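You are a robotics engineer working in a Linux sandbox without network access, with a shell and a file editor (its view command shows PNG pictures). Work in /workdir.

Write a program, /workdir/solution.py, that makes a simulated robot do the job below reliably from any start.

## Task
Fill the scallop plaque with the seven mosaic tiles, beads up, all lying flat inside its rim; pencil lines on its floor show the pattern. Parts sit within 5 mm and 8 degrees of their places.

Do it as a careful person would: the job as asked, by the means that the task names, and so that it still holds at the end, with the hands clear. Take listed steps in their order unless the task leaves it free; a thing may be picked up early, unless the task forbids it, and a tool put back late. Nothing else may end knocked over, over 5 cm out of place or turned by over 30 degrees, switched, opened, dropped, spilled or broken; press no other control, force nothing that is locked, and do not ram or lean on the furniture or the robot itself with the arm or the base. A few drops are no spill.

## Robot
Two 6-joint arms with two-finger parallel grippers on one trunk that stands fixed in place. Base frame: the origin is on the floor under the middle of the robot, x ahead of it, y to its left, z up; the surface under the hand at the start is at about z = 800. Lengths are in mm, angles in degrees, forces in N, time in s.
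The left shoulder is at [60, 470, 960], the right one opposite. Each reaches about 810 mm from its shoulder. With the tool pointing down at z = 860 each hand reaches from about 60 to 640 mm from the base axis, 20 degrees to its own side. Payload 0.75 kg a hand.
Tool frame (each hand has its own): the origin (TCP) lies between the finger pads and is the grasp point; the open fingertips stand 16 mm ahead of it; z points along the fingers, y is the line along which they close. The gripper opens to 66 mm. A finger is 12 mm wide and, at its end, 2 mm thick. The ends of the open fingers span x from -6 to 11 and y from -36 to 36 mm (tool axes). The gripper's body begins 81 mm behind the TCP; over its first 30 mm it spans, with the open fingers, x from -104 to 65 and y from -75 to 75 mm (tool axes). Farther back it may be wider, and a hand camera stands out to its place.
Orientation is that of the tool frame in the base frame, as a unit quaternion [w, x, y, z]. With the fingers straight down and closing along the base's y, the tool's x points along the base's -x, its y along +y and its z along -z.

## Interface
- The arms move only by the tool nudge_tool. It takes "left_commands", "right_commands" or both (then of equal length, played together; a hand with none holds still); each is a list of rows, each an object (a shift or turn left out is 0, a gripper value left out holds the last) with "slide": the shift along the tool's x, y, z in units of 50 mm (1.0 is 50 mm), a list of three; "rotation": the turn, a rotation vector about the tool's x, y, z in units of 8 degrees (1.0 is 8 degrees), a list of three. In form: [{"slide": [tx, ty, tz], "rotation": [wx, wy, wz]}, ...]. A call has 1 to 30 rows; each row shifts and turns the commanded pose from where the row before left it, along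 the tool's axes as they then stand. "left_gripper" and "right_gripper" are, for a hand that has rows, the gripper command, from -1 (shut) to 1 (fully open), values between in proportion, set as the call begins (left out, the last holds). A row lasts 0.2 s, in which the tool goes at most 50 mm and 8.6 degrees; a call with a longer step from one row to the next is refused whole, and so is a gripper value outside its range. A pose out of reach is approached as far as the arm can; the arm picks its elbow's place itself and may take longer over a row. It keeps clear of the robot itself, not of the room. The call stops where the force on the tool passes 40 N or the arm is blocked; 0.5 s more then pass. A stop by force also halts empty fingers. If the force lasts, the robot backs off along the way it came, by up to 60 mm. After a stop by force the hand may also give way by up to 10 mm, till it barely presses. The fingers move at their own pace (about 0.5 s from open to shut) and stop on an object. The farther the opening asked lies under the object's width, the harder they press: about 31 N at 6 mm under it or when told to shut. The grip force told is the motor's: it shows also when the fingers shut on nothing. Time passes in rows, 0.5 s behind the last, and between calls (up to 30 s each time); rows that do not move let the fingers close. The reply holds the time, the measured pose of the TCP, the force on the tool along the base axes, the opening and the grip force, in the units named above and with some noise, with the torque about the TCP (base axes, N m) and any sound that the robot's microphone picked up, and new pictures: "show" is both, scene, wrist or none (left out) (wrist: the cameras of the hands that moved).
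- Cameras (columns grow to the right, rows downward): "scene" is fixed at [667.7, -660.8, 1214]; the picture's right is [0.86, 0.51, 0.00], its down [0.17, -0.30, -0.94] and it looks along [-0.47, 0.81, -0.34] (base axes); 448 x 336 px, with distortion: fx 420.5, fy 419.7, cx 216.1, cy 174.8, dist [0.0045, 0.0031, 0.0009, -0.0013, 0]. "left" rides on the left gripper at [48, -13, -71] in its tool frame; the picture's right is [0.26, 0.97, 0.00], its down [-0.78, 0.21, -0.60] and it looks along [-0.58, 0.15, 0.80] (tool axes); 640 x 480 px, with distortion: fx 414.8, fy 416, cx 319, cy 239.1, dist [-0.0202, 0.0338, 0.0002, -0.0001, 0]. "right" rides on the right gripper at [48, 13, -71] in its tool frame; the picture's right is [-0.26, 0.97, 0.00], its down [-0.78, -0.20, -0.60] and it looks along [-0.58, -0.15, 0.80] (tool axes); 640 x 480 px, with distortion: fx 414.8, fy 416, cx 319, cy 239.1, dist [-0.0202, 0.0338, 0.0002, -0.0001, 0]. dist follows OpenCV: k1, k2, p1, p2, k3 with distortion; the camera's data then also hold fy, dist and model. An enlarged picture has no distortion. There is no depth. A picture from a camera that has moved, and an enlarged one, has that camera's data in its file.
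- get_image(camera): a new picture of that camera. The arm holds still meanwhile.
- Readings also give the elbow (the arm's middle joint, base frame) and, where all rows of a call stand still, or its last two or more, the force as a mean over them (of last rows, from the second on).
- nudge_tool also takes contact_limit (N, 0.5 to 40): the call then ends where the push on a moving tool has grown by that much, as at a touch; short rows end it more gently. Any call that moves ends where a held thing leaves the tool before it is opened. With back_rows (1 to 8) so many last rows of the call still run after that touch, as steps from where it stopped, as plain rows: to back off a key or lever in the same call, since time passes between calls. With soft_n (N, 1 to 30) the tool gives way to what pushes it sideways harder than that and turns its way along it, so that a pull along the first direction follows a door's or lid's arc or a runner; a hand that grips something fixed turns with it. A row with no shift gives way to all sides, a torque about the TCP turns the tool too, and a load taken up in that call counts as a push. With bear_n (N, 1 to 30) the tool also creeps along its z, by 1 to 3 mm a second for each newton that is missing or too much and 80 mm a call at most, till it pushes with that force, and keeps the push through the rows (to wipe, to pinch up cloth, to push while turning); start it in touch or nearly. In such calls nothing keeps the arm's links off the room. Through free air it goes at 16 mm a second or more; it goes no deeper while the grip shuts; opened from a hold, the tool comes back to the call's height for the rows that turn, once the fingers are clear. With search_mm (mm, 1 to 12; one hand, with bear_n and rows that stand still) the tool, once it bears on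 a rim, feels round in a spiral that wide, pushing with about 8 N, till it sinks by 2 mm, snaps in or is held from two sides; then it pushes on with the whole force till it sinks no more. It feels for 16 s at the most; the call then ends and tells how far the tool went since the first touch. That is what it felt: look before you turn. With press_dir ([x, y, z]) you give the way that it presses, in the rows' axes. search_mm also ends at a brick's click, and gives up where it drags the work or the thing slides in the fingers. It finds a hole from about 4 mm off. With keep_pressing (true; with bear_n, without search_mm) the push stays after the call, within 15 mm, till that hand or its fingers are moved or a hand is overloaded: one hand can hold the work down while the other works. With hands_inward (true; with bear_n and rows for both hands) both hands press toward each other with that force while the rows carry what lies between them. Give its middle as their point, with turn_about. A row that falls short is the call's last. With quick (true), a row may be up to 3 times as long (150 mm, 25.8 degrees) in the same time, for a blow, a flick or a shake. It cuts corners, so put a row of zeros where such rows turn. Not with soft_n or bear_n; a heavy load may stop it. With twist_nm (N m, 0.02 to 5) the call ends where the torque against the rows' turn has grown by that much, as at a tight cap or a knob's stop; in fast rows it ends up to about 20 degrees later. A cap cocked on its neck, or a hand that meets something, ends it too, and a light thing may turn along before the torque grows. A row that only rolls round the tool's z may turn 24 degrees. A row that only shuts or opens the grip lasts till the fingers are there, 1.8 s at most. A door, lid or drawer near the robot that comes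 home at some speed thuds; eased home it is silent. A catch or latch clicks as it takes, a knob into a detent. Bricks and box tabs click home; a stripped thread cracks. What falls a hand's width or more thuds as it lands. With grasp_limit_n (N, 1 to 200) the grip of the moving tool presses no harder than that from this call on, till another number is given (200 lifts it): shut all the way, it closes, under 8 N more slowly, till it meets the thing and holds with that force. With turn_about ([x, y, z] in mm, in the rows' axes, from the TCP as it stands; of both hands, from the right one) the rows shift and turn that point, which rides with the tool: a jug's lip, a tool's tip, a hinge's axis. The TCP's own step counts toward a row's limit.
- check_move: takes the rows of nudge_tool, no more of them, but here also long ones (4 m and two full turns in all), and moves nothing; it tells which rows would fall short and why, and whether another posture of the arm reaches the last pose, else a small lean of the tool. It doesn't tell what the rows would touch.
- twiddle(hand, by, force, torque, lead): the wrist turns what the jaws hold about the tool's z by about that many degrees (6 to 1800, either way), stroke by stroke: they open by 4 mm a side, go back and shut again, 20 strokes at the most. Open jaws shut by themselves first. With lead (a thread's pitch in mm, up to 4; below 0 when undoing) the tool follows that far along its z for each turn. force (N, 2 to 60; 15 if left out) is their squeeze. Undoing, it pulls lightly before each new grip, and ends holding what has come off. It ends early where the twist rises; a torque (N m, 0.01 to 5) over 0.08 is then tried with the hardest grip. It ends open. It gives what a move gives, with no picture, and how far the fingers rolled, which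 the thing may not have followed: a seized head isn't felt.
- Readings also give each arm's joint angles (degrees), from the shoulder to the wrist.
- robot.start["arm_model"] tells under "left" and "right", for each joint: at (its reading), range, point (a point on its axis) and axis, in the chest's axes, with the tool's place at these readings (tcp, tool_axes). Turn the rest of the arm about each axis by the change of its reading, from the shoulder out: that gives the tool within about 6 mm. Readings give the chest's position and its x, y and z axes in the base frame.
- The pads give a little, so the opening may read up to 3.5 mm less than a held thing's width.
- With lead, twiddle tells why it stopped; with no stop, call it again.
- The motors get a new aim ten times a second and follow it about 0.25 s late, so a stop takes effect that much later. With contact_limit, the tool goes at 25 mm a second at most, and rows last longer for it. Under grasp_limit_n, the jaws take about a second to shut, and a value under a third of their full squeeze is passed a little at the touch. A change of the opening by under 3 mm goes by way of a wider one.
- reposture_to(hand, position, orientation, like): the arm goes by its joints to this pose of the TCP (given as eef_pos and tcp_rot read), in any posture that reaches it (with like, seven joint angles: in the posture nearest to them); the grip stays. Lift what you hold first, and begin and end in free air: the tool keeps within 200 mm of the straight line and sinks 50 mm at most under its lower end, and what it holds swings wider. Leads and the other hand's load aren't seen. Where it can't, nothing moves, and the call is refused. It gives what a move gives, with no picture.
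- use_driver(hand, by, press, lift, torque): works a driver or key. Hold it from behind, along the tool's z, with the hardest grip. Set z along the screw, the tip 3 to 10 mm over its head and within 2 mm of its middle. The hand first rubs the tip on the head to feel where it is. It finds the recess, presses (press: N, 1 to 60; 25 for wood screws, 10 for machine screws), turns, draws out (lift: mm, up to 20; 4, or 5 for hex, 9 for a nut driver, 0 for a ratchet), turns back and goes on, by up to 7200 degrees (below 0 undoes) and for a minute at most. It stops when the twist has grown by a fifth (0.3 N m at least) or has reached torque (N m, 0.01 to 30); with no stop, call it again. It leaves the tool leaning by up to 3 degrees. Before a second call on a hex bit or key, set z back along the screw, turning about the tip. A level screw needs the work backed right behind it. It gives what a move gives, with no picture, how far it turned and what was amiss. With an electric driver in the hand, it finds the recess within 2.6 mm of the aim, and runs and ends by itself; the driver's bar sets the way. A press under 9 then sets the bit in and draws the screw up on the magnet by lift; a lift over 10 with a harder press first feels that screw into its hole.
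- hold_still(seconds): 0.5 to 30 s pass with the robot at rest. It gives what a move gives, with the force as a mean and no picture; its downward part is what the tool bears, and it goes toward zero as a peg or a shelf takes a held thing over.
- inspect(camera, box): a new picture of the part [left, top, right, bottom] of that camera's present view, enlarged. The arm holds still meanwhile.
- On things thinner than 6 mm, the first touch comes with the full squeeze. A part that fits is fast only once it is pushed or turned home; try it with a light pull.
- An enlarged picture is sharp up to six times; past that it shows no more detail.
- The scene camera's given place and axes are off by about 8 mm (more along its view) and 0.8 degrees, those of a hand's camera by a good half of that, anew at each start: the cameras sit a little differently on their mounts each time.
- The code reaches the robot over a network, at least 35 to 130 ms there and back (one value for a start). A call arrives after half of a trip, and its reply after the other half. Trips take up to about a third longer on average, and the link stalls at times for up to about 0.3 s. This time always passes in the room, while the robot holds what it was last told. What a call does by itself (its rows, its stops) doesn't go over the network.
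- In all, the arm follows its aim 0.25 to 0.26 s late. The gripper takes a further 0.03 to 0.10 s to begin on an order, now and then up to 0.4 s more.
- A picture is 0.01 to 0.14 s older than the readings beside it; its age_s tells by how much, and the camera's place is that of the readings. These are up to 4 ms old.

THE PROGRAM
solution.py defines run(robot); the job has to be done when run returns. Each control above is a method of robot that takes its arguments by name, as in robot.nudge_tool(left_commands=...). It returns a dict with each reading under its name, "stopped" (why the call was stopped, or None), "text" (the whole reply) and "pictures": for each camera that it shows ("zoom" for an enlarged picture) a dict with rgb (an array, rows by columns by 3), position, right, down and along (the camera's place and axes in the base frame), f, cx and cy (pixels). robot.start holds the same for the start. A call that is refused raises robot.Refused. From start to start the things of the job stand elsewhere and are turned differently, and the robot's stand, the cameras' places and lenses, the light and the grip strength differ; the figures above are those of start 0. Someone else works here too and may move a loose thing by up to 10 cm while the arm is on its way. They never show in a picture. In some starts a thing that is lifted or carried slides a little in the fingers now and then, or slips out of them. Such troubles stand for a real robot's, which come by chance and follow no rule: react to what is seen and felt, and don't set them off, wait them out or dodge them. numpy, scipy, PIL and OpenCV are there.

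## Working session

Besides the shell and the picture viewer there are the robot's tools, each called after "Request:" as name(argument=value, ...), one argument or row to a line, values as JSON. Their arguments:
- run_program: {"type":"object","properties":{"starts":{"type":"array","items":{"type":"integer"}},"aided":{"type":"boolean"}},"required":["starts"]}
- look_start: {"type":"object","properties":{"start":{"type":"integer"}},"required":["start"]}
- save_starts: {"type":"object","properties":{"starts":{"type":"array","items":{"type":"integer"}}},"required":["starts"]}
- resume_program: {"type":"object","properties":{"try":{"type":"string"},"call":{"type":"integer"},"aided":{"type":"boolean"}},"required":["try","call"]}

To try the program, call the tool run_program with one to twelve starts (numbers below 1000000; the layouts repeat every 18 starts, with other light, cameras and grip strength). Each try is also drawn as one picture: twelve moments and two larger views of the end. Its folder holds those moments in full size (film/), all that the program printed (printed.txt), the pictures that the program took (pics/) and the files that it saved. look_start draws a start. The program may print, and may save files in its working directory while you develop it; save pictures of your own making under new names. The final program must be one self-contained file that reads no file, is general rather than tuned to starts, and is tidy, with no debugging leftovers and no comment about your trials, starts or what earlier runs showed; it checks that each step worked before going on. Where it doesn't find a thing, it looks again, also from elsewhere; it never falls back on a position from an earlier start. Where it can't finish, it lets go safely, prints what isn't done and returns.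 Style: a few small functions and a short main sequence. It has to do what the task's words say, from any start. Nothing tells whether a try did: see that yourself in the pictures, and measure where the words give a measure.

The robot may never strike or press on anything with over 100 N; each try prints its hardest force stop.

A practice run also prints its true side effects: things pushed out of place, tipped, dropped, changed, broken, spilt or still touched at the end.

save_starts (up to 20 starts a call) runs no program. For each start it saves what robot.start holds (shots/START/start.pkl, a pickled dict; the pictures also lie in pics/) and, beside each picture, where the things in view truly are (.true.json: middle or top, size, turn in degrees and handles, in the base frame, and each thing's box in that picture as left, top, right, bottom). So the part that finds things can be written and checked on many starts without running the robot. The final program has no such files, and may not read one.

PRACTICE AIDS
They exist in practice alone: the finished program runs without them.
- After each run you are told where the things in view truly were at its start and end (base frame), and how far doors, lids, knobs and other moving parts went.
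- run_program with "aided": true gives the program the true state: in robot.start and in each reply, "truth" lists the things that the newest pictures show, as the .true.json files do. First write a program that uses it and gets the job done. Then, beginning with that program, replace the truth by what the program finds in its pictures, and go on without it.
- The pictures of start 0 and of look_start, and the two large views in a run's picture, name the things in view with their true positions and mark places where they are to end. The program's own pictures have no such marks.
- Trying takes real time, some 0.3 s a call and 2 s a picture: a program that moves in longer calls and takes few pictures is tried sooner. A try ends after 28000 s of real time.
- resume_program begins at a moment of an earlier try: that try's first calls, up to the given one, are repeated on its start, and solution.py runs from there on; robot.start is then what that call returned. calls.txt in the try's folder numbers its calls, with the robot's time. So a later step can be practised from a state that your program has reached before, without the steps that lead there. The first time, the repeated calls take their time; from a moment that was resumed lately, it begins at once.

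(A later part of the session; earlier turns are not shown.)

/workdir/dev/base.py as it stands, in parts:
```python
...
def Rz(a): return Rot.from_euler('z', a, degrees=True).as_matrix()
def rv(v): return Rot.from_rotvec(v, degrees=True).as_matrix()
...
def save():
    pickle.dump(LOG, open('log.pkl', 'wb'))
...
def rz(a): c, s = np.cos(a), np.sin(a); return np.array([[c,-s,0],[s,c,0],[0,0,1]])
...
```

View /workdir/dev/v.png

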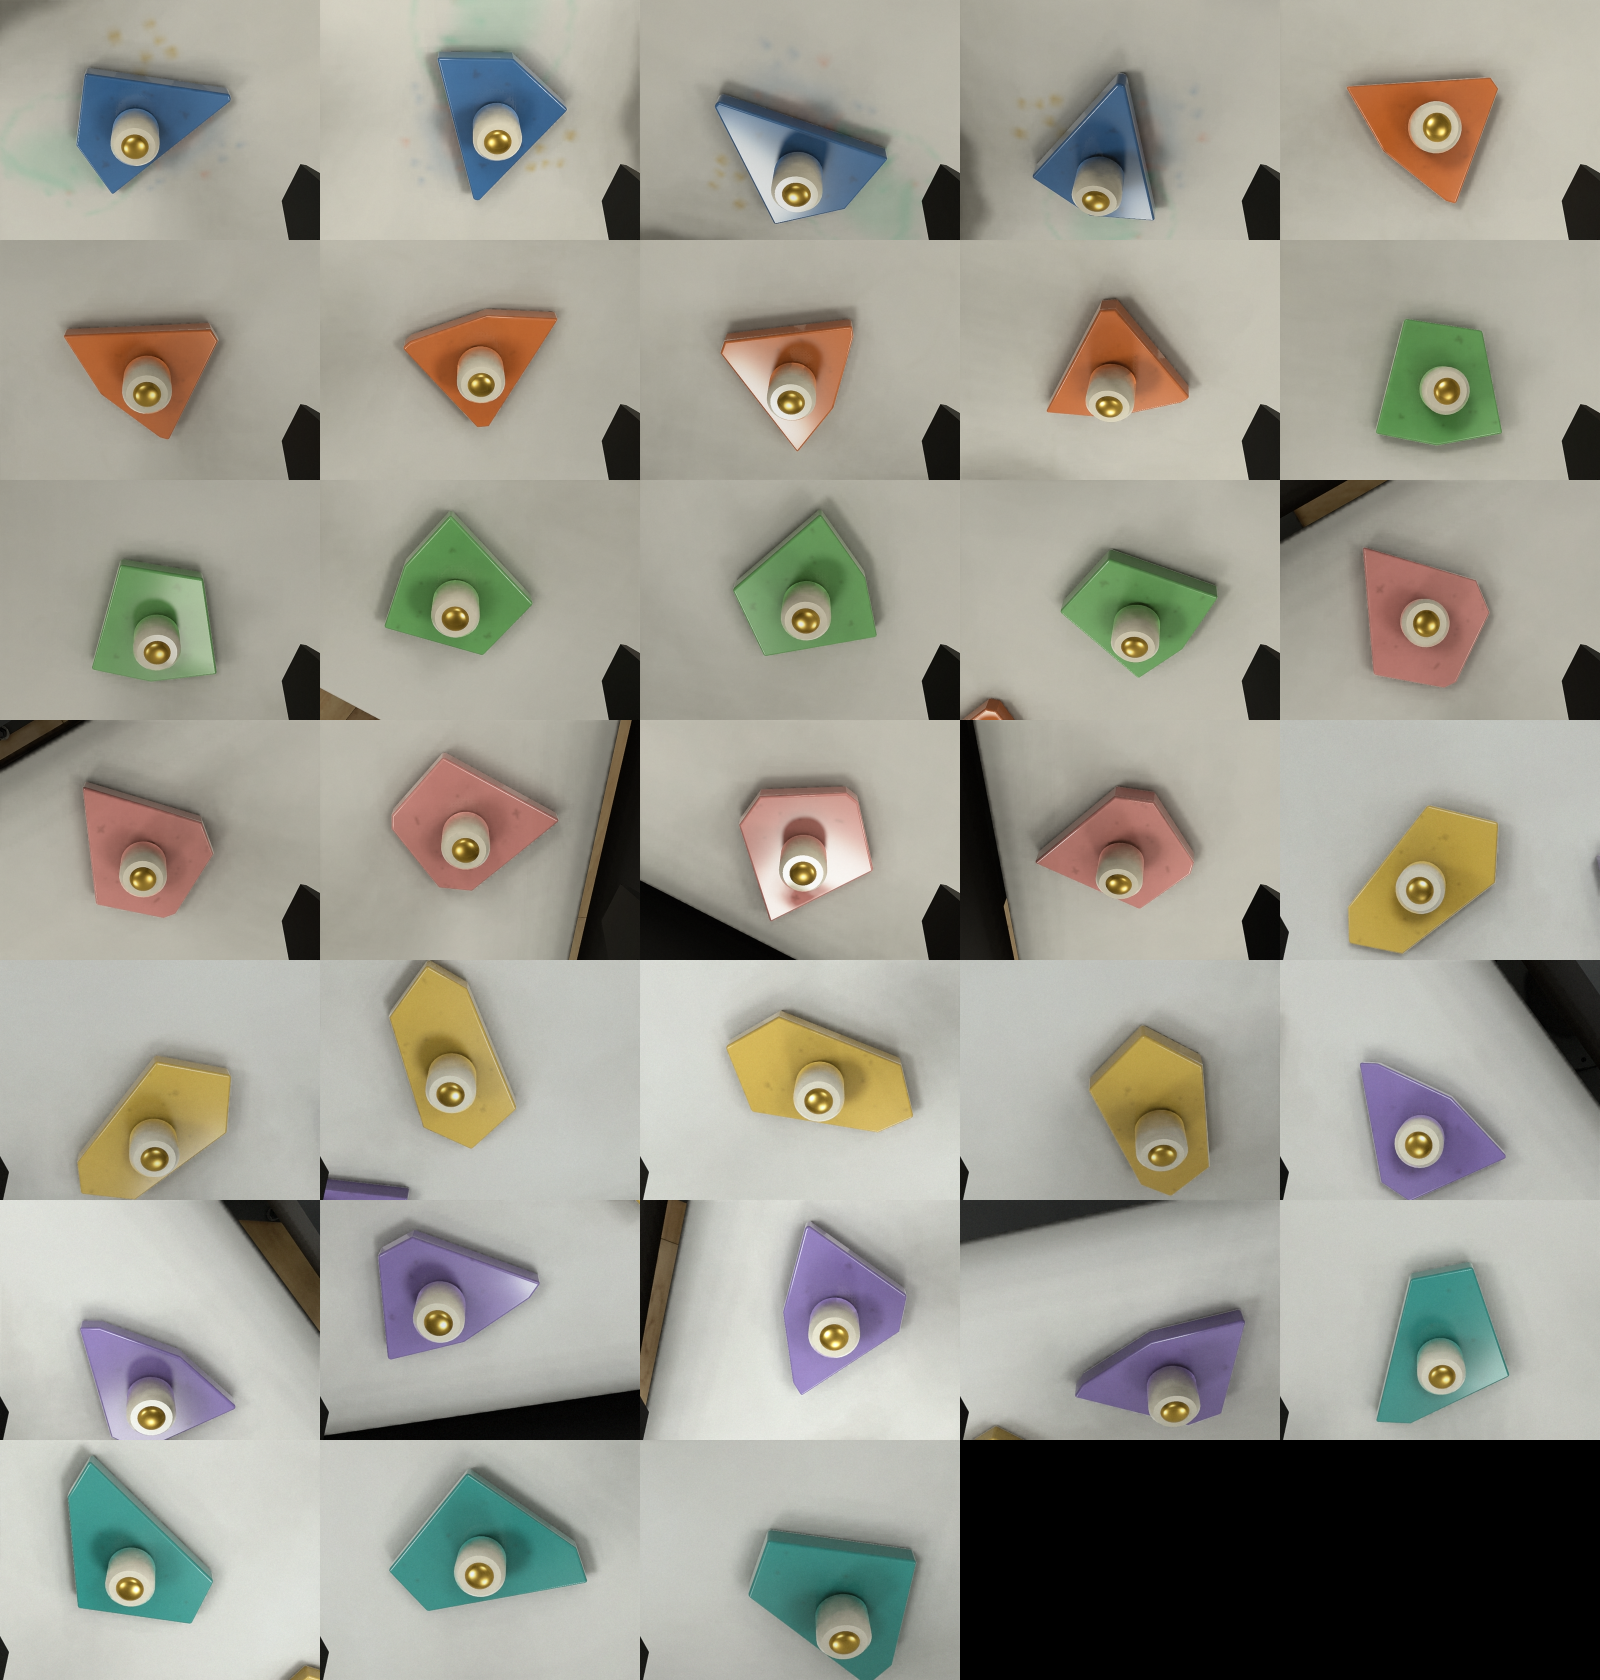

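```bash
cd /workdir; python3 - <<'E'
import pickle,cv2,numpy as np
L=pickle.load(open('runs/004_start14/log.pkl','rb'))
Z=[l['r']['pictures']['zoom']['rgb'] for l in L if l['tag'].endswith('zoom')]
a=cv2.resize(Z[37][150:480,100:540],(640,480),interpolation=cv2.INTER_CUBIC); b=cv2.resize(Z[23][100:430,120:560],(640,480),interpolation=cv2.INTER_CUBIC)
a=cv2.resize(Z[38][150:480,100:540],(640,480),interpolation=cv2.INTER_CUBIC)
cv2.imwrite('dev/v.png',np.vstack([np.hstack([a,b]),np.hstack([Z[0],Z[1]])])[...,::-1])
E
```

```text
(no output)
```

View /workdir/dev/v.png

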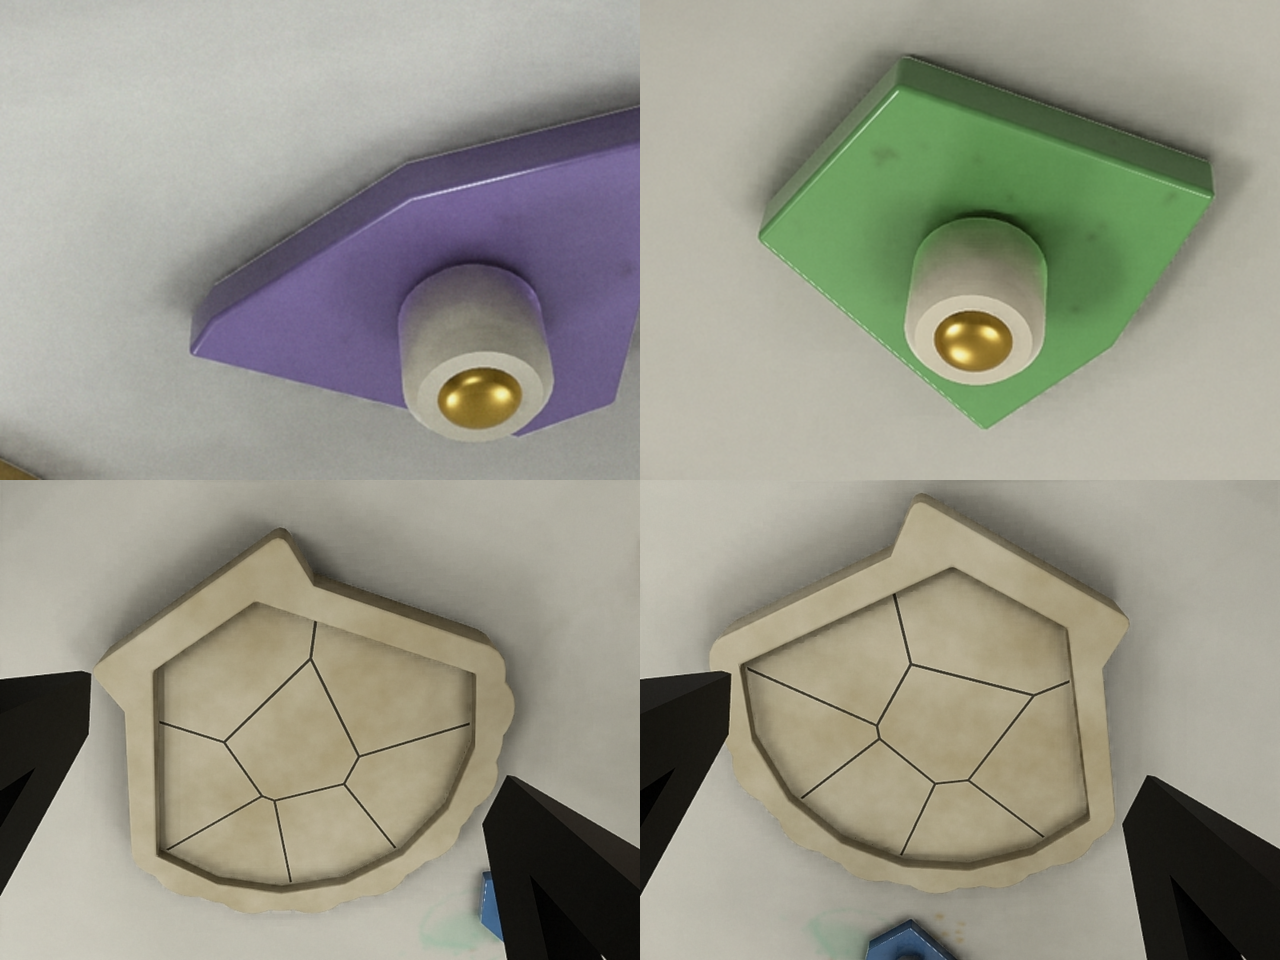

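```bash
cd /workdir/dev; cat > ba.py <<'E'
from base import *
from scipy.optimize import least_squares
from scipy.ndimage import map_coordinates, gaussian_filter1d
import json
class V:
    def __init__(s, pic):
        s.rgb = pic['rgb']; s.f, s.cx, s.cy = pic['f'], pic['cx'], pic['cy']
        R = np.array([pic['right'], pic['down'], pic['along']]).T
        s.R = Rot.from_matrix(R).as_matrix(); s.p = np.array(pic['position'], float)
        s.lab = cv2.cvtColor(s.rgb.astype(np.float32)/255, cv2.COLOR_RGB2Lab)
    def proj(s, X, R=None, p=None):
        R = s.R if R is None else R; p = s.p if p is None else p
        Y = (X-p) @ R
        return Y[..., :2]/Y[..., 2:]*s.f + [s.cx, s.cy]
    def back(s, uv, z):
        d = np.c_[(np.array(uv, float)-[s.cx, s.cy])/s.f, np.ones(len(uv))] @ s.R.T
        return s.p + d*((z-s.p[2])/d[:, 2])[:, None]
    def into(s, c, yaw):
        s.p = Rz(yaw).T @ (s.p-c); s.R = Rz(yaw).T @ s.R
def measure(v, A, B, t, kind, rng, w=(1,1,1)):
    a, b = v.proj(A), v.proj(B); u = v.proj(A+(B-A)*t[:, None])
    d = (b-a); d /= np.linalg.norm(d, axis=1)[:, None]; n = np.c_[-d[:, 1], d[:, 0]]
    s = np.arange(-rng-4, rng+4.01, .5)
    P = u[:, None, None] + n[:, None, None]*s[None, :, None, None] + d[:, None, None]*np.arange(-2, 3)[None, None, :, None]
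    prof = np.stack([map_coordinates(v.lab[..., c], [P[..., 1], P[..., 0]], order=1, mode='nearest').mean(2) for c in range(3)], -1)
    ridge = gaussian_filter1d(prof[..., 0], 2.4, axis=1, order=2)*8
    step = np.linalg.norm(gaussian_filter1d(prof*w, 2., axis=1, order=1), axis=2)*2
    r = np.where((kind == 'line')[:, None], ridge, step)[:, 8:-8]; s = s[8:-8]
    k = np.clip(np.argmax(r*np.exp(-.5*(s/rng)**2), 1), 1, len(s)-2); i = np.arange(len(k))
    den = r[i, k-1]-2*r[i, k]+r[i, k+1]
    off = s[k] + .25*np.clip((r[i, k-1]-r[i, k+1])/np.minimum(den, -1e-6), -2, 2)
    ok = (u[:, 0] > 6) & (u[:, 0] < 634) & (u[:, 1] > 6) & (u[:, 1] < 474) & (prof[..., 0].min(1) > 13) & (den < 0)
    return u+n*off[:, None], n, r[i, k]*ok
E
cat > ba_plaque.py <<'E'
from ba import *
L = pickle.load(open('../runs/004_start14/log.pkl', 'rb'))
Z = [V(l['r']['pictures']['zoom']) for l in L if l['tag'] == 'plaque_zoom']
for v in Z: v.into(np.array([346, 118, 800.]), -91)
v = Z[0]
N = v.back([(311,179),(224,262),(262,316),(275,320),(344,303),(359,276),(316,143),(161,243),(167,370),(291,401),(395,367),(469,244)], 12)
print(N)
# top-down views
ims=[]
for v in Z[:1]:
    g = np.stack(np.meshgrid(np.arange(-110,110,.2), np.arange(95,-95,-.2)), -1)
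    u = v.proj(np.concatenate([g, np.full(g.shape[:2]+(1,), 23.)], -1)).astype(np.float32)
    im = cv2.remap(v.rgb, u[...,0], u[...,1], cv2.INTER_CUBIC)
    for x in range(-100,101,20):
        cv2.line(im,(int((x+110)*5),0),(int((x+110)*5),12),(255,0,0),1); cv2.putText(im,str(x),(int((x+110)*5)-10,25),0,.4,(255,0,0))
        cv2.line(im,(0,int((95-x)*5)),(12,int((95-x)*5)),(255,0,0),1); cv2.putText(im,str(x),(14,int((95-x)*5)+4),0,.4,(255,0,0))
    ims.append(im)
cv2.imwrite('v.png', np.hstack(ims)[..., ::-1])
E
python3 ba_plaque.py
```

```text
[[-19.38 -34.39  12.  ]
 [ 32.32 -26.1   12.  ]
 [ 35.55   4.81  12.  ]
 [ 31.98   9.93  12.  ]
 [  1.12  20.61  12.  ]
 [-11.77  13.01  12.  ]
 [-29.07 -44.81  12.  ]
 [ 48.43 -48.19  12.  ]
 [ 91.84   2.58  12.  ]
 [ 54.16  52.66  12.  ]
 [  0.51  64.57  12.  ]
 [-58.29  27.02  12.  ]]
```

View /workdir/dev/v.png

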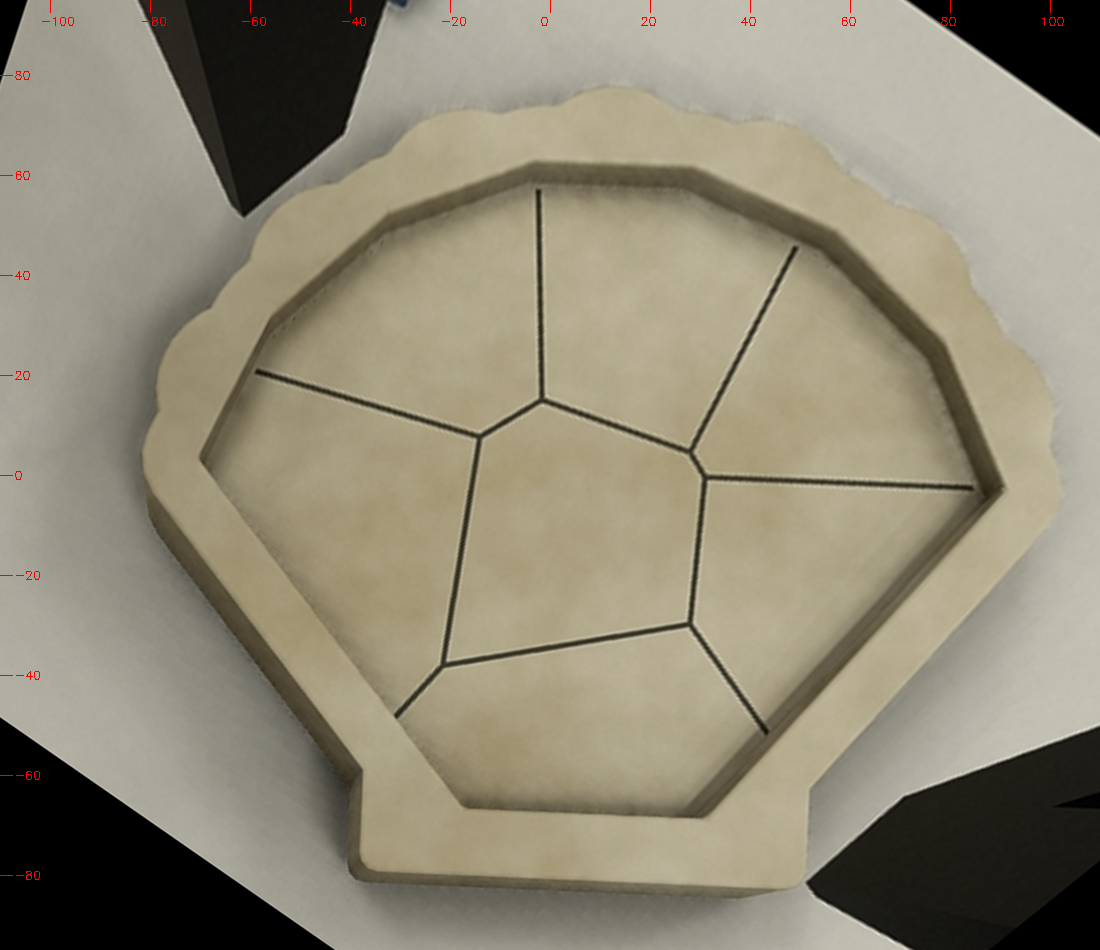

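```bash
cd /workdir/dev; cat > ba_plaque.py <<'E'
from ba import *
L = pickle.load(open('../runs/004_start14/log.pkl', 'rb'))
Z = [V(l['r']['pictures']['zoom']) for l in L if l['tag'] == 'plaque_zoom']
for v in Z: v.into(np.array([346, 118, 800.]), -91)
rep = [(v.R.copy(), v.p.copy()) for v in Z]
N = Z[0].back([(311,179),(224,262),(262,316),(275,320),(344,303),(359,276),(316,143),(161,243),(167,370),(291,401),(395,367),(469,244)], 14)[:, :2]
px = lambda a: np.array(a)/5*[1,-1] + [-110, 95]
I = px([(465,807), (703,817), (1004,489), (945,345), (838,232), (695,167), (535,161), (388,214), (270,315), (201,460)])
O = px([(145,475),(362,770),(358,872),(805,888),(808,788),(1052,500)])
LINES = [(i,(i+1)%6) for i in range(6)] + [(i,i+6) for i in range(6)]
def segs(m):
    N, I, O, zf = m[:24].reshape(-1,2), m[24:44].reshape(-1,2), m[44:56].reshape(-1,2), m[56]
    S = [(np.r_[N[a], zf], np.r_[N[b], zf]) for a, b in LINES]
    S += [(np.r_[I[i], 23], np.r_[I[(i+1)%10], 23]) for i in range(10)]
    S += [(np.r_[O[i], 23], np.r_[O[i+1], 23]) for i in range(5)]
    return np.array(S)
m = np.r_[N.ravel(), I.ravel(), O.ravel(), 14.]
S = segs(m); ids = []; ts = []
for k, (a, b) in enumerate(S):
    l = np.linalg.norm(b-a); n = max(1, int(l/2.5)-1)
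    for t in (np.linspace(2.5/l, 1-(2.5 if not 6<=k<12 else 6)/l, n) if n>1 else [.5]): ids.append(k); ts.append(t)
ids, ts = np.array(ids), np.array(ts); kind = np.where(ids < 12, 'line', 'step')
def pts(m): S = segs(m); return S[ids,0]+(S[ids,1]-S[ids,0])*ts[:,None]
def moved(v, x): D = rv(x[:3]); return D @ v.R, D @ v.p + x[3:]
for v in Z[1:]:
    Lm = v.lab[...,0]; bh = cv2.morphologyEx(Lm, cv2.MORPH_BLACKHAT, np.ones((5,5)))
    dt = cv2.distanceTransform((bh < 18).astype(np.uint8), cv2.DIST_L2, 5)
    X = pts(m)[ids < 12]
    def cost(x):
        u = v.proj(X, *moved(v, x)); return np.r_[map_coordinates(dt, [u[:,1], u[:,0]], order=1, mode='nearest'), x[:3]*2, x[3:]*.2]
    best = min((least_squares(cost, np.array([0,0,0,dx,dy,10.]), loss='soft_l1', f_scale=3) for dx in (-25,-12,0,12,25) for dy in (-25,-12,0,12,25)), key=lambda r: r.cost)
    v.R, v.p = moved(v, best.x); print(best.cost, best.x)
m0 = m.copy()
for it, rng in enumerate([10, 8, 6, 4, 3, 3]):
    S = segs(m); M = [measure(v, S[ids,0], S[ids,1], ts, kind, rng) for v in Z]
    def cost(x):
        mm = x[:57]; X = pts(mm); out = [(mm-m0)*.02]
        for i, v in enumerate(Z):
            u, n, r = M[i]
            out.append((((v.proj(X, *moved(v, x[57+6*i:63+6*i]))-u)*n).sum(1)*np.clip(r/np.where(ids<12,8,4), 0, 1)*np.where(ids<12,1.5,1)))
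        return np.concatenate(out)
    res = least_squares(cost, np.r_[m, np.zeros(6*len(Z))], loss='cauchy', f_scale=.6, max_nfev=15)
    m = res.x[:57]
    for i, v in enumerate(Z): v.R, v.p = moved(v, res.x[57+6*i:63+6*i])
    print(rng, np.median(np.abs(res.fun)), m[56])
pickle.dump((m, [(v.R, v.p) for v in Z], rep), open('plaque_ba.pkl', 'wb'))
I = m[24:44].reshape(-1,2); print(m[:24].reshape(-1,2), I, m[44:56].reshape(-1,2), sep='\n')
# mean rim-plane image
g = np.stack(np.meshgrid(np.arange(-110,110,.2), np.arange(95,-95,-.2)), -1); ims=[]
for v in Z:
    u = v.proj(np.concatenate([g, np.full(g.shape[:2]+(1,), 23.)], -1)).astype(np.float32)
    ims.append(cv2.remap(v.rgb, u[...,0], u[...,1], cv2.INTER_CUBIC))
np.save('rim_stack.npy', ims)
im = np.median(ims, 0).astype(np.uint8)
for a, b in segs(m)[12:]: 
    for t in np.linspace(0,1,6): cv2.circle(im, tuple((((a+(b-a)*t)[:2]-[-110,95])*[5,-5]).round().astype(int)), 1, (255,0,0), -1)
cv2.imwrite('v.png', im[..., ::-1])
E
time python3 ba_plaque.py
```

```text
1.068931552915093 [-0.07  0.    0.02  2.47 -6.28 -1.06]
3.434875609140099 [-0.05  0.12  0.08  9.68 -8.76 -1.28]
4.132319245358795 [ 0.01  0.01 -0.09 12.96 -7.85  1.58]
1.2424297313773438 [ 0.    0.03 -0.12  3.42 -6.03  3.27]
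1.8325865426563879 [-0.    0.   -0.06  7.5   6.07  1.4 ]
1.3596017359927897 [0.01 0.01 0.14 5.32 6.01 1.41]
3.822389404617466 [ 0.01  0.03  0.16 14.1   4.21  0.77]
4.616469336799675 [-0.    0.07  0.08 16.89 -0.76  0.31]
5.184683496258466 [ 0.19 -0.33 -0.06 13.33  3.89  3.82]
10 0.057989140956616225 16.79747680034845
8 0.055799807084816425 16.808304906623476
6 0.055409727760401616 16.787309872857147
4 0.05567094711735504 16.84918529152677
3 0.0546720090917 16.768593002285485
3 0.05458455554624633 16.7818298652361
[[-19.78 -35.92]
 [ 30.93 -27.32]
 [ 33.84   2.9 ]
 [ 30.74   8.05]
 [  0.3   18.75]
 [-12.41  11.16]
 [-28.89 -45.89]
 [ 46.55 -49.12]
 [ 89.86   0.69]
 [ 52.86  51.59]
 [ -0.72  62.99]
 [-56.93  24.18]]
[[-16.46 -66.47]
 [ 31.87 -68.39]
 [ 91.18  -2.43]
 [ 78.89  26.95]
 [ 57.15  49.33]
 [ 28.51  62.12]
 [ -2.94  63.34]
 [-32.55  52.88]
 [-55.87  32.35]
 [-70.48   4.  ]]
[[-85.47   5.45]
 [-36.8  -58.48]
 [-37.05 -78.86]
 [ 51.62 -82.34]
 [ 52.71 -62.02]
 [102.63  -6.37]]
real	0m20.999s
user	0m34.542s
sys	0m0.600s
```

View /workdir/dev/v.png

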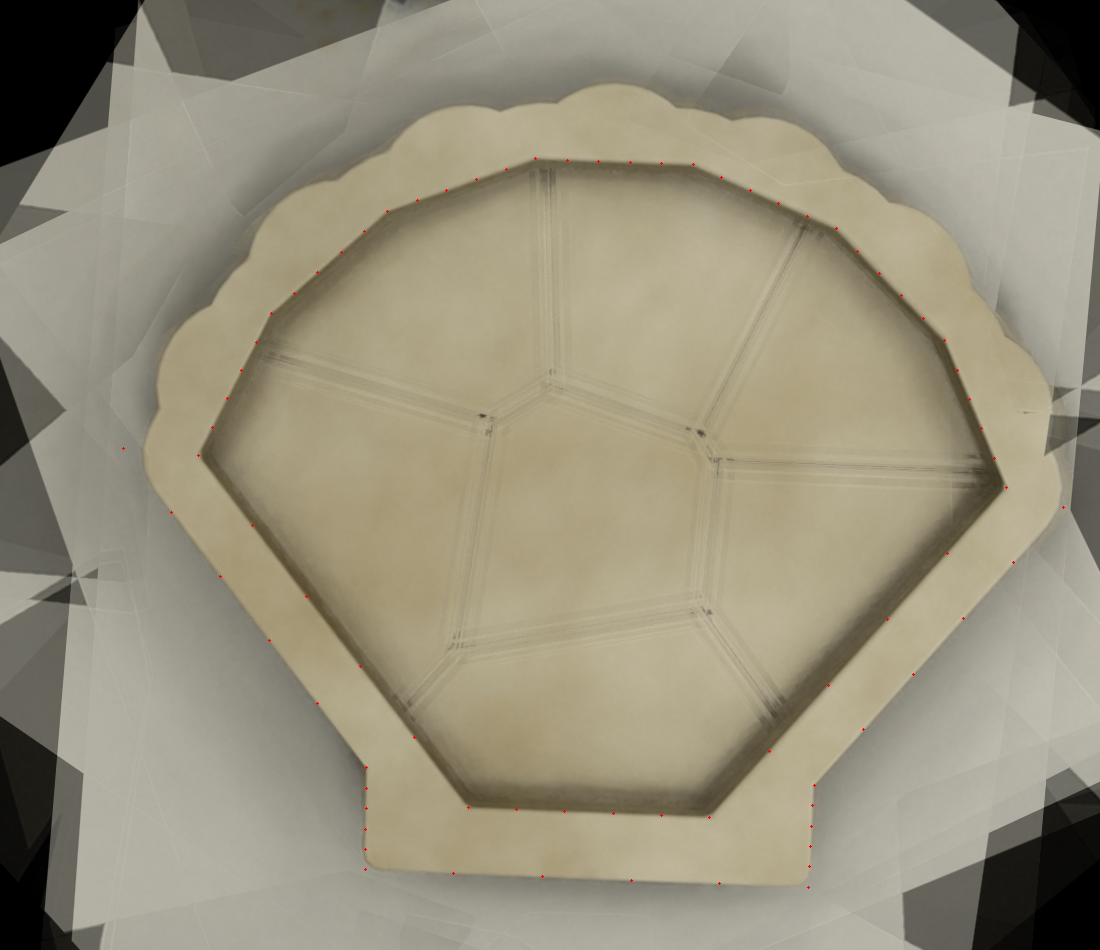

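```bash
cd /workdir/dev; cat > ba_tiles.py <<'E'
from ba import *
m, _, _ = pickle.load(open('plaque_ba.pkl', 'rb'))
N, I, O = m[:24].reshape(-1,2), m[24:44].reshape(-1,2), m[44:56].reshape(-1,2)
o = (I[0]+I[1])/2; d = I[5]+I[6]-2*o; a = np.arctan2(d[0], d[1]); Q = rz(a)[:2,:2]; s = 1.05
cen = (I.max(0)+I.min(0))/2
f = lambda P: (P-o) @ Q.T*s - [0, 68.6]
N, I, O = f(N), f(I), f(O)
def inter(a, b, c, d):
    t = np.linalg.solve(np.c_[b-a, c-d], c-a)[0]; return a+(b-a)*t
E = [inter(N[i], N[i+6], I[j], I[(j+1)%10]) for i, j in zip(range(6), [9,1,2,4,5,8])]
A,B,C,D,E_,F = N[:6]; a,b,c,d,e,f_ = E
cells = dict(yellow=[a,I[0],I[1],b,B,A], purple=[b,I[2],C,B], orange=[I[2],I[3],d,D,C], green=[d,I[5],e,E_,D], blue=[e,I[7],f_,F,E_], teal=[f_,I[9],a,A,F], pink=[A,B,C,D,E_,F])
if __name__ == '__main__':
    print(N, I, O, np.array(E), sep='\n')
    for k, P in cells.items(): print(k, np.ptp(P, axis=0))
    im = np.full((900, 1000, 3), 255, np.uint8); tp = lambda P: ((np.array(P)*[5,-5])+[500,450]).astype(np.int32)
    cv2.polylines(im, [tp(I)], True, (0,0,0))
    for k, P in cells.items(): cv2.polylines(im, [tp(P)], True, (0,0,255)); cv2.putText(im, k, tuple(tp(np.mean(P,0))), 0, .6, (0,0,0))
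    L = pickle.load(open('../runs/004_start14/log.pkl', 'rb'))
    T = {t['name'].split()[0]: t for l in L for t in l['r'].get('truth', [])}
    ims = []
    for k in cells:
        v = [V(l['r']['pictures']['zoom']) for l in L if l['tag'] == k+'_zoom'][0]
        v.into(np.r_[T[k]['centre'][:2], 800.], T[k]['yaw'])
        g = np.stack(np.meshgrid(np.arange(-60,60,1/3), np.arange(60,-60,-1/3)), -1)
        u = v.proj(np.concatenate([g, np.full(g.shape[:2]+(1,), 7.)], -1)).astype(np.float32)
        ims.append(cv2.remap(v.rgb, u[...,0], u[...,1], cv2.INTER_CUBIC)[..., ::-1])
    ims.append(cv2.resize(im, (360, 360), interpolation=cv2.INTER_AREA))
    cv2.imwrite('v.png', np.vstack([np.hstack(ims[:4]), np.hstack(ims[4:])]))
E
python3 ba_tiles.py
```

```text
[[-30.12 -36.66]
 [ 22.72 -25.56]
 [ 24.54   6.26]
 [ 21.07  11.54]
 [-11.3   21.52]
 [-24.32  13.03]
 [-39.27 -47.5 ]
 [ 40.01 -47.8 ]
 [ 83.41   6.24]
 [ 42.5   58.12]
 [-14.18  67.89]
 [-71.57  24.87]]
[[-25.4  -68.59]
 [ 25.4  -68.61]
 [ 84.92   3.01]
 [ 70.82  33.34]
 [ 47.1   55.93]
 [ 16.53  68.17]
 [-16.53  68.16]
 [-47.16  55.98]
 [-70.79  33.48]
 [-84.96   3.14]]
[[-100.75    4.04]
 [ -47.06  -61.04]
 [ -46.49  -82.42]
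 [  46.69  -82.45]
 [  46.99  -61.08]
 [  97.1    -0.64]]
[[-41.1  -49.67]
 [ 41.3  -49.47]
 [ 83.42   6.24]
 [ 42.37  57.82]
 [-14.19  68.16]
 [-74.47  25.6 ]]
yellow [82.41 43.05]
purple [62.19 55.74]
orange [63.84 54.81]
green [56.56 56.64]
blue [63.17 55.13]
teal [60.64 75.27]
pink [54.67 58.18]
```

View /workdir/dev/v.png

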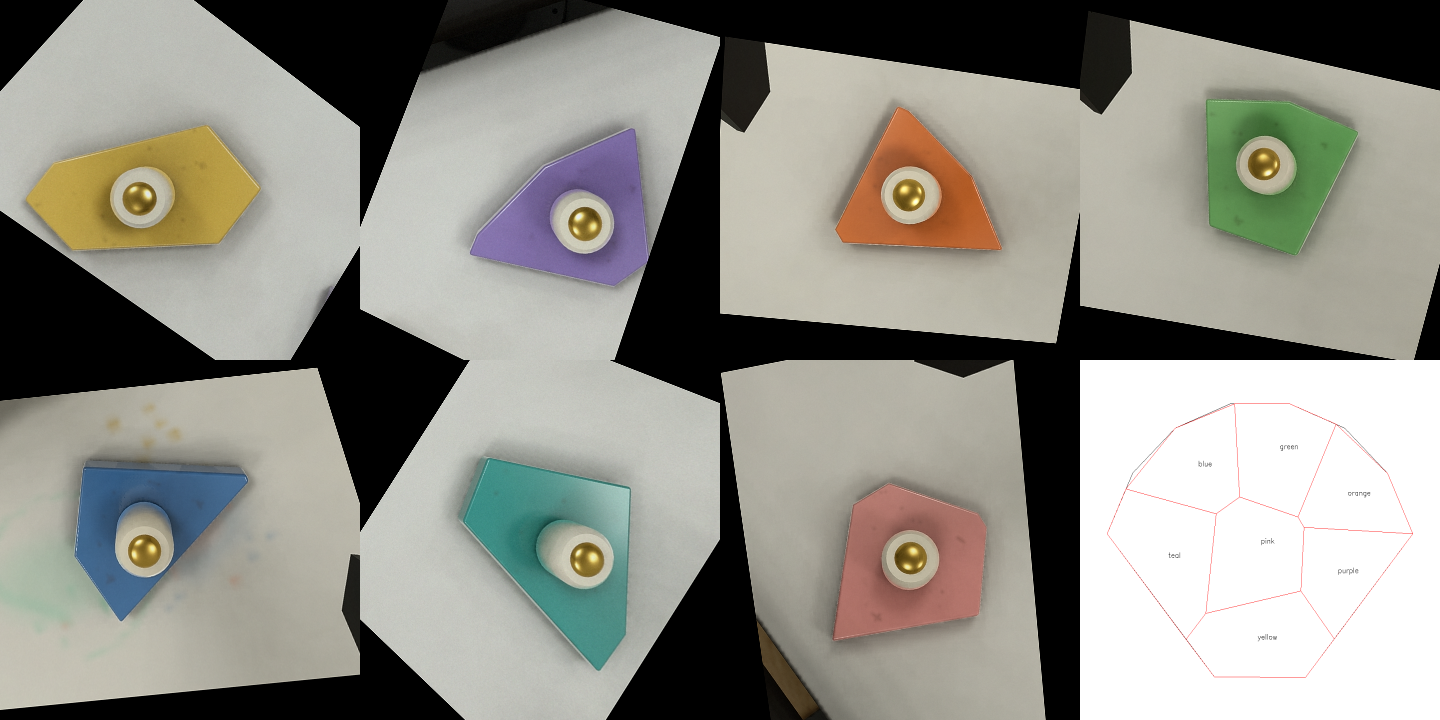

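```bash
cd /workdir/dev; cat > ba_tiles2.py <<'E'
from ba import *
L = pickle.load(open('../runs/004_start14/log.pkl', 'rb'))
T = {t['name'].split()[0]: t for l in L for t in l['r'].get('truth', [])}
init = dict(yellow=[(26,200),(72,249),(219,243),(260,188),(207,125),(55,164)], purple=[(470,254),(614,286),(648,261),(634,128),(545,168),(478,233)],
 orange=[(843,243),(1001,249),(972,177),(906,110),(898,107),(835,229)], green=[(1210,225),(1297,255),(1357,131),(1290,102),(1206,99)],
 blue=[(75,554),(121,621),(247,481),(243,474),(84,467)], teal=[(463,521),(598,670),(626,635),(631,489),(489,458)], pink=[(834,639),(979,615),(987,526),(977,513),(890,484),(854,505)])
def centroid(P):
    M = cv2.moments(P.astype(np.float32)); return np.array([M['m10'], M['m01']])/M['m00']
def moved(v, x): D = rv(x[:3]); return D @ v.R, D @ v.p + x[3:]
out = {}; ims = []
for k, P in init.items():
    P = np.array(P)/3*[1,-1]; P *= np.array(T[k]['size'][:2])/np.ptp(P, axis=0); P -= centroid(P); n = len(P)
    Z = [V(l['r']['pictures']['zoom']) for l in L if l['tag'] == k+'_zoom']
    for v in Z:
        v.into(np.r_[T[k]['centre'][:2], 800.], T[k]['yaw'])
        ch = np.linalg.norm(v.lab[...,1:]-np.median(v.lab[...,1:].reshape(-1,2),0), axis=2)
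        # centre on the cap
        hsv = cv2.cvtColor(v.rgb, cv2.COLOR_RGB2HSV)
        msk = cv2.morphologyEx((ch > 9).astype(np.uint8), cv2.MORPH_OPEN, np.ones((3,3)))
        nn, lab, st, ce = cv2.connectedComponentsWithStats(msk); j = 1+np.argmax(st[1:,4])
        hull = cv2.convexHull(np.argwhere(lab == j)[:, ::-1])[:,0]
        c = v.back([centroid(hull)], 5)[0]; v.p[:2] -= c[:2]
    m = np.r_[P.ravel(), 7., 0, 0, 23., 5.]; m0 = m.copy()
    ang = np.radians(np.arange(0, 360, 15))
    def segs(m):
        P = m[:2*n].reshape(-1,2); t, bx, by, h, rc = m[2*n:]
        S = [(np.r_[P[i], z], np.r_[P[(i+1)%n], z]) for z in (t, 0) for i in range(n)]
        C = np.c_[bx+rc*np.cos(ang), by+rc*np.sin(ang), np.full(len(ang), h)]; Tn = np.c_[-np.sin(ang), np.cos(ang), 0*ang]
        return np.concatenate([np.array(S), np.stack([C-Tn, C+Tn], 1)])
    S = segs(m); ids = []; ts = []
    for j, (a, b) in enumerate(S):
        l = np.linalg.norm(b-a); c = max(1, int(l/1.2)-1)
        for t in (np.linspace(1.5/l, 1-1.5/l, c) if c > 1 else [.5]): ids.append(j); ts.append(t)
    ids, ts = np.array(ids), np.array(ts); kind = np.full(len(ids), 'step')
    def pts(m): S = segs(m); return S[ids,0]+(S[ids,1]-S[ids,0])*ts[:,None]
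    def vis(v, m):
        S = segs(m); X = pts(m); d = S[ids,1]-S[ids,0]; nr = np.c_[d[:,1], -d[:,0], 0*d[:,0]]; nr /= np.linalg.norm(nr, axis=1)[:,None]
        e = v.p-X; e /= np.linalg.norm(e, axis=1)[:,None]; fac = (nr*e).sum(1)
        ok = np.where(ids < n, np.where(fac < -.02, 1, np.where(fac > .15, .3, 0)), np.where(ids < 2*n, (fac > .1)*.7, fac > -.25))
        for z in np.linspace(7, 24, 6):
            Y = X+e*((z-X[:,2])/e[:,2])[:,None]; ok = ok*((np.hypot(Y[:,0], Y[:,1]) > 11) | (ids >= 2*n))
        return ok
    for it, rng in enumerate([20, 16, 12, 8, 6, 4, 3, 3]):
        S = segs(m); M = [measure(v, S[ids,0], S[ids,1], ts, kind, rng, (.3,1,1)) for v in Z]; W = [vis(v, m) for v in Z]
        def cost(x):
            mm = x[:len(m)]; X = pts(mm); Pm = mm[:2*n].reshape(-1,2)
            o = [(mm-m0)*(10 if it < 4 else .05), [(np.ptp(Pm,axis=0).sum()-sum(T[k]['size'][:2]))*3]]
            for i, v in enumerate(Z):
                u, nn, r = M[i]; xx = x[len(m)+6*i:len(m)+6+6*i]
                o += [((v.proj(X, *moved(v, xx))-u)*nn).sum(1)*np.clip(r/3, 0, 1)*W[i], xx[:3]*(1 if it < 4 else .1)]
            return np.concatenate(o)
        res = least_squares(cost, np.r_[m, np.zeros(6*len(Z))], loss='cauchy', f_scale=max(.7, rng/4), max_nfev=12)
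        for i, v in enumerate(Z): v.R, v.p = moved(v, res.x[len(m)+6*i:len(m)+6+6*i])
        m = res.x[:len(m)]
    P = m[:2*n].reshape(-1,2); c = centroid(P)
    print(k, 'res', np.percentile(np.abs(res.fun[res.fun != 0]), [50, 90]), 'size', np.ptp(P, axis=0), T[k]['size'], 't,bx,by,h,rc', m[2*n:]-[0,*c,0,0], 'camz', [round(v.p[2]) for v in Z])
    out[k] = (P-c, m[2*n:], [(v.R, v.p-[*c,0]) for v in Z])
    v = Z[-1]; im = v.rgb.copy()
    for u, w in zip(v.proj(pts(m)), W[-1]):
        if w: cv2.circle(im, tuple(u.round().astype(int)), 1, (255,0,0), -1)
    ims.append(cv2.resize(im, (480, 360)))
ims.append(ims[0]*0)
pickle.dump(out, open('tiles_ba.pkl', 'wb'))
cv2.imwrite('v.png', np.vstack([np.hstack(ims[:4]), np.hstack(ims[4:])])[..., ::-1])
E
time python3 ba_tiles2.py
```

```text
yellow res [0.09 0.28] size [76.09 40.91] [77.0, 40.0, 24.0] t,bx,by,h,rc [ 0.08 -0.38 -0.37 16.78  4.96] camz [186, 162, 162, 166, 138]
purple res [0.09 0.31] size [58.3 51.7] [59.0, 51.0, 24.0] t,bx,by,h,rc [ 6.36  0.28  0.01 22.59  4.95] camz [189, 163, 167, 177, 138]
orange res [0.08 0.34] size [57.41 48.59] [58.0, 48.0, 24.0] t,bx,by,h,rc [ 0.03  0.94 -0.21 18.    4.92] camz [180, 172, 171, 159, 146]
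green res [0.05 0.19] size [51.8 53.2] [53.0, 52.0, 24.0] t,bx,by,h,rc [-0.01  0.01  0.24 16.84  4.98] camz [193, 173, 172, 166, 152]
blue res [0.08 0.33] size [59.18 49.82] [58.0, 51.0, 24.0] t,bx,by,h,rc [ 0.03  0.04  0.01 16.34  4.7 ] camz [164, 161, 126, 133]
teal res [0.05 0.22] size [55.96 70.04] [56.0, 70.0, 24.0] t,bx,by,h,rc [-0.01  0.14 -0.58 17.73  5.02] camz [173, 161, 170, 130]
pink res [0.09 0.54] size [51.29 53.71] [51.0, 54.0, 24.0] t,bx,by,h,rc [-0.02 -0.13 -0.19 17.31  4.92] camz [192, 175, 173, 159, 157]
real	0m14.782s
user	0m26.896s
sys	0m0.196s
```

```bash
cd /workdir/dev; sed -i 's/np.where(fac > .15, .3, 0))/np.where(fac > .15, .3*(it > 5), 0))/; s/M = \[measure(v, S\[ids,0\], S\[ids,1\], ts, kind, rng, (.3,1,1))/M = [measure(v, S[ids,0], S[ids,1], ts, kind, rng, (.1 if it < 6 else .3,1,1))/; s/(10 if it < 4 else .05)/(30 if it < 3 else .05)/' ba_tiles2.py; python3 ba_tiles2.py
```

```text
yellow res [0.19 0.76] size [75.97 41.03] [77.0, 40.0, 24.0] t,bx,by,h,rc [ 2.52 -0.63 -0.31 17.11  5.04] camz [188, 162, 167, 167, 142]
purple res [0.13 0.44] size [58.18 51.82] [59.0, 51.0, 24.0] t,bx,by,h,rc [ 5.77  0.3   0.04 21.95  4.96] camz [189, 173, 165, 175, 136]
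orange res [0.05 0.25] size [58.48 47.51] [58.0, 48.0, 24.0] t,bx,by,h,rc [ 0.01 -0.03 -0.12 17.64  4.63] camz [170, 168, 159, 153, 140]
green res [0.04 0.14] size [51.78 53.22] [53.0, 52.0, 24.0] t,bx,by,h,rc [ 0.01  0.02  0.16 16.97  4.97] camz [193, 172, 172, 167, 148]
blue res [0.07 0.3 ] size [59.02 49.98] [58.0, 51.0, 24.0] t,bx,by,h,rc [ 0.05 -0.73  0.36 17.45  4.72] camz [168, 165, 139, 137]
teal res [0.06 0.31] size [55.37 70.63] [56.0, 70.0, 24.0] t,bx,by,h,rc [ 0.   -0.45 -2.46 16.39  4.95] camz [168, 150, 168, 130]
pink res [0.19 0.5 ] size [51.54 53.46] [51.0, 54.0, 24.0] t,bx,by,h,rc [ 1.1  -0.69 -1.27 18.84  4.87] camz [189, 175, 173, 172, 157]
```

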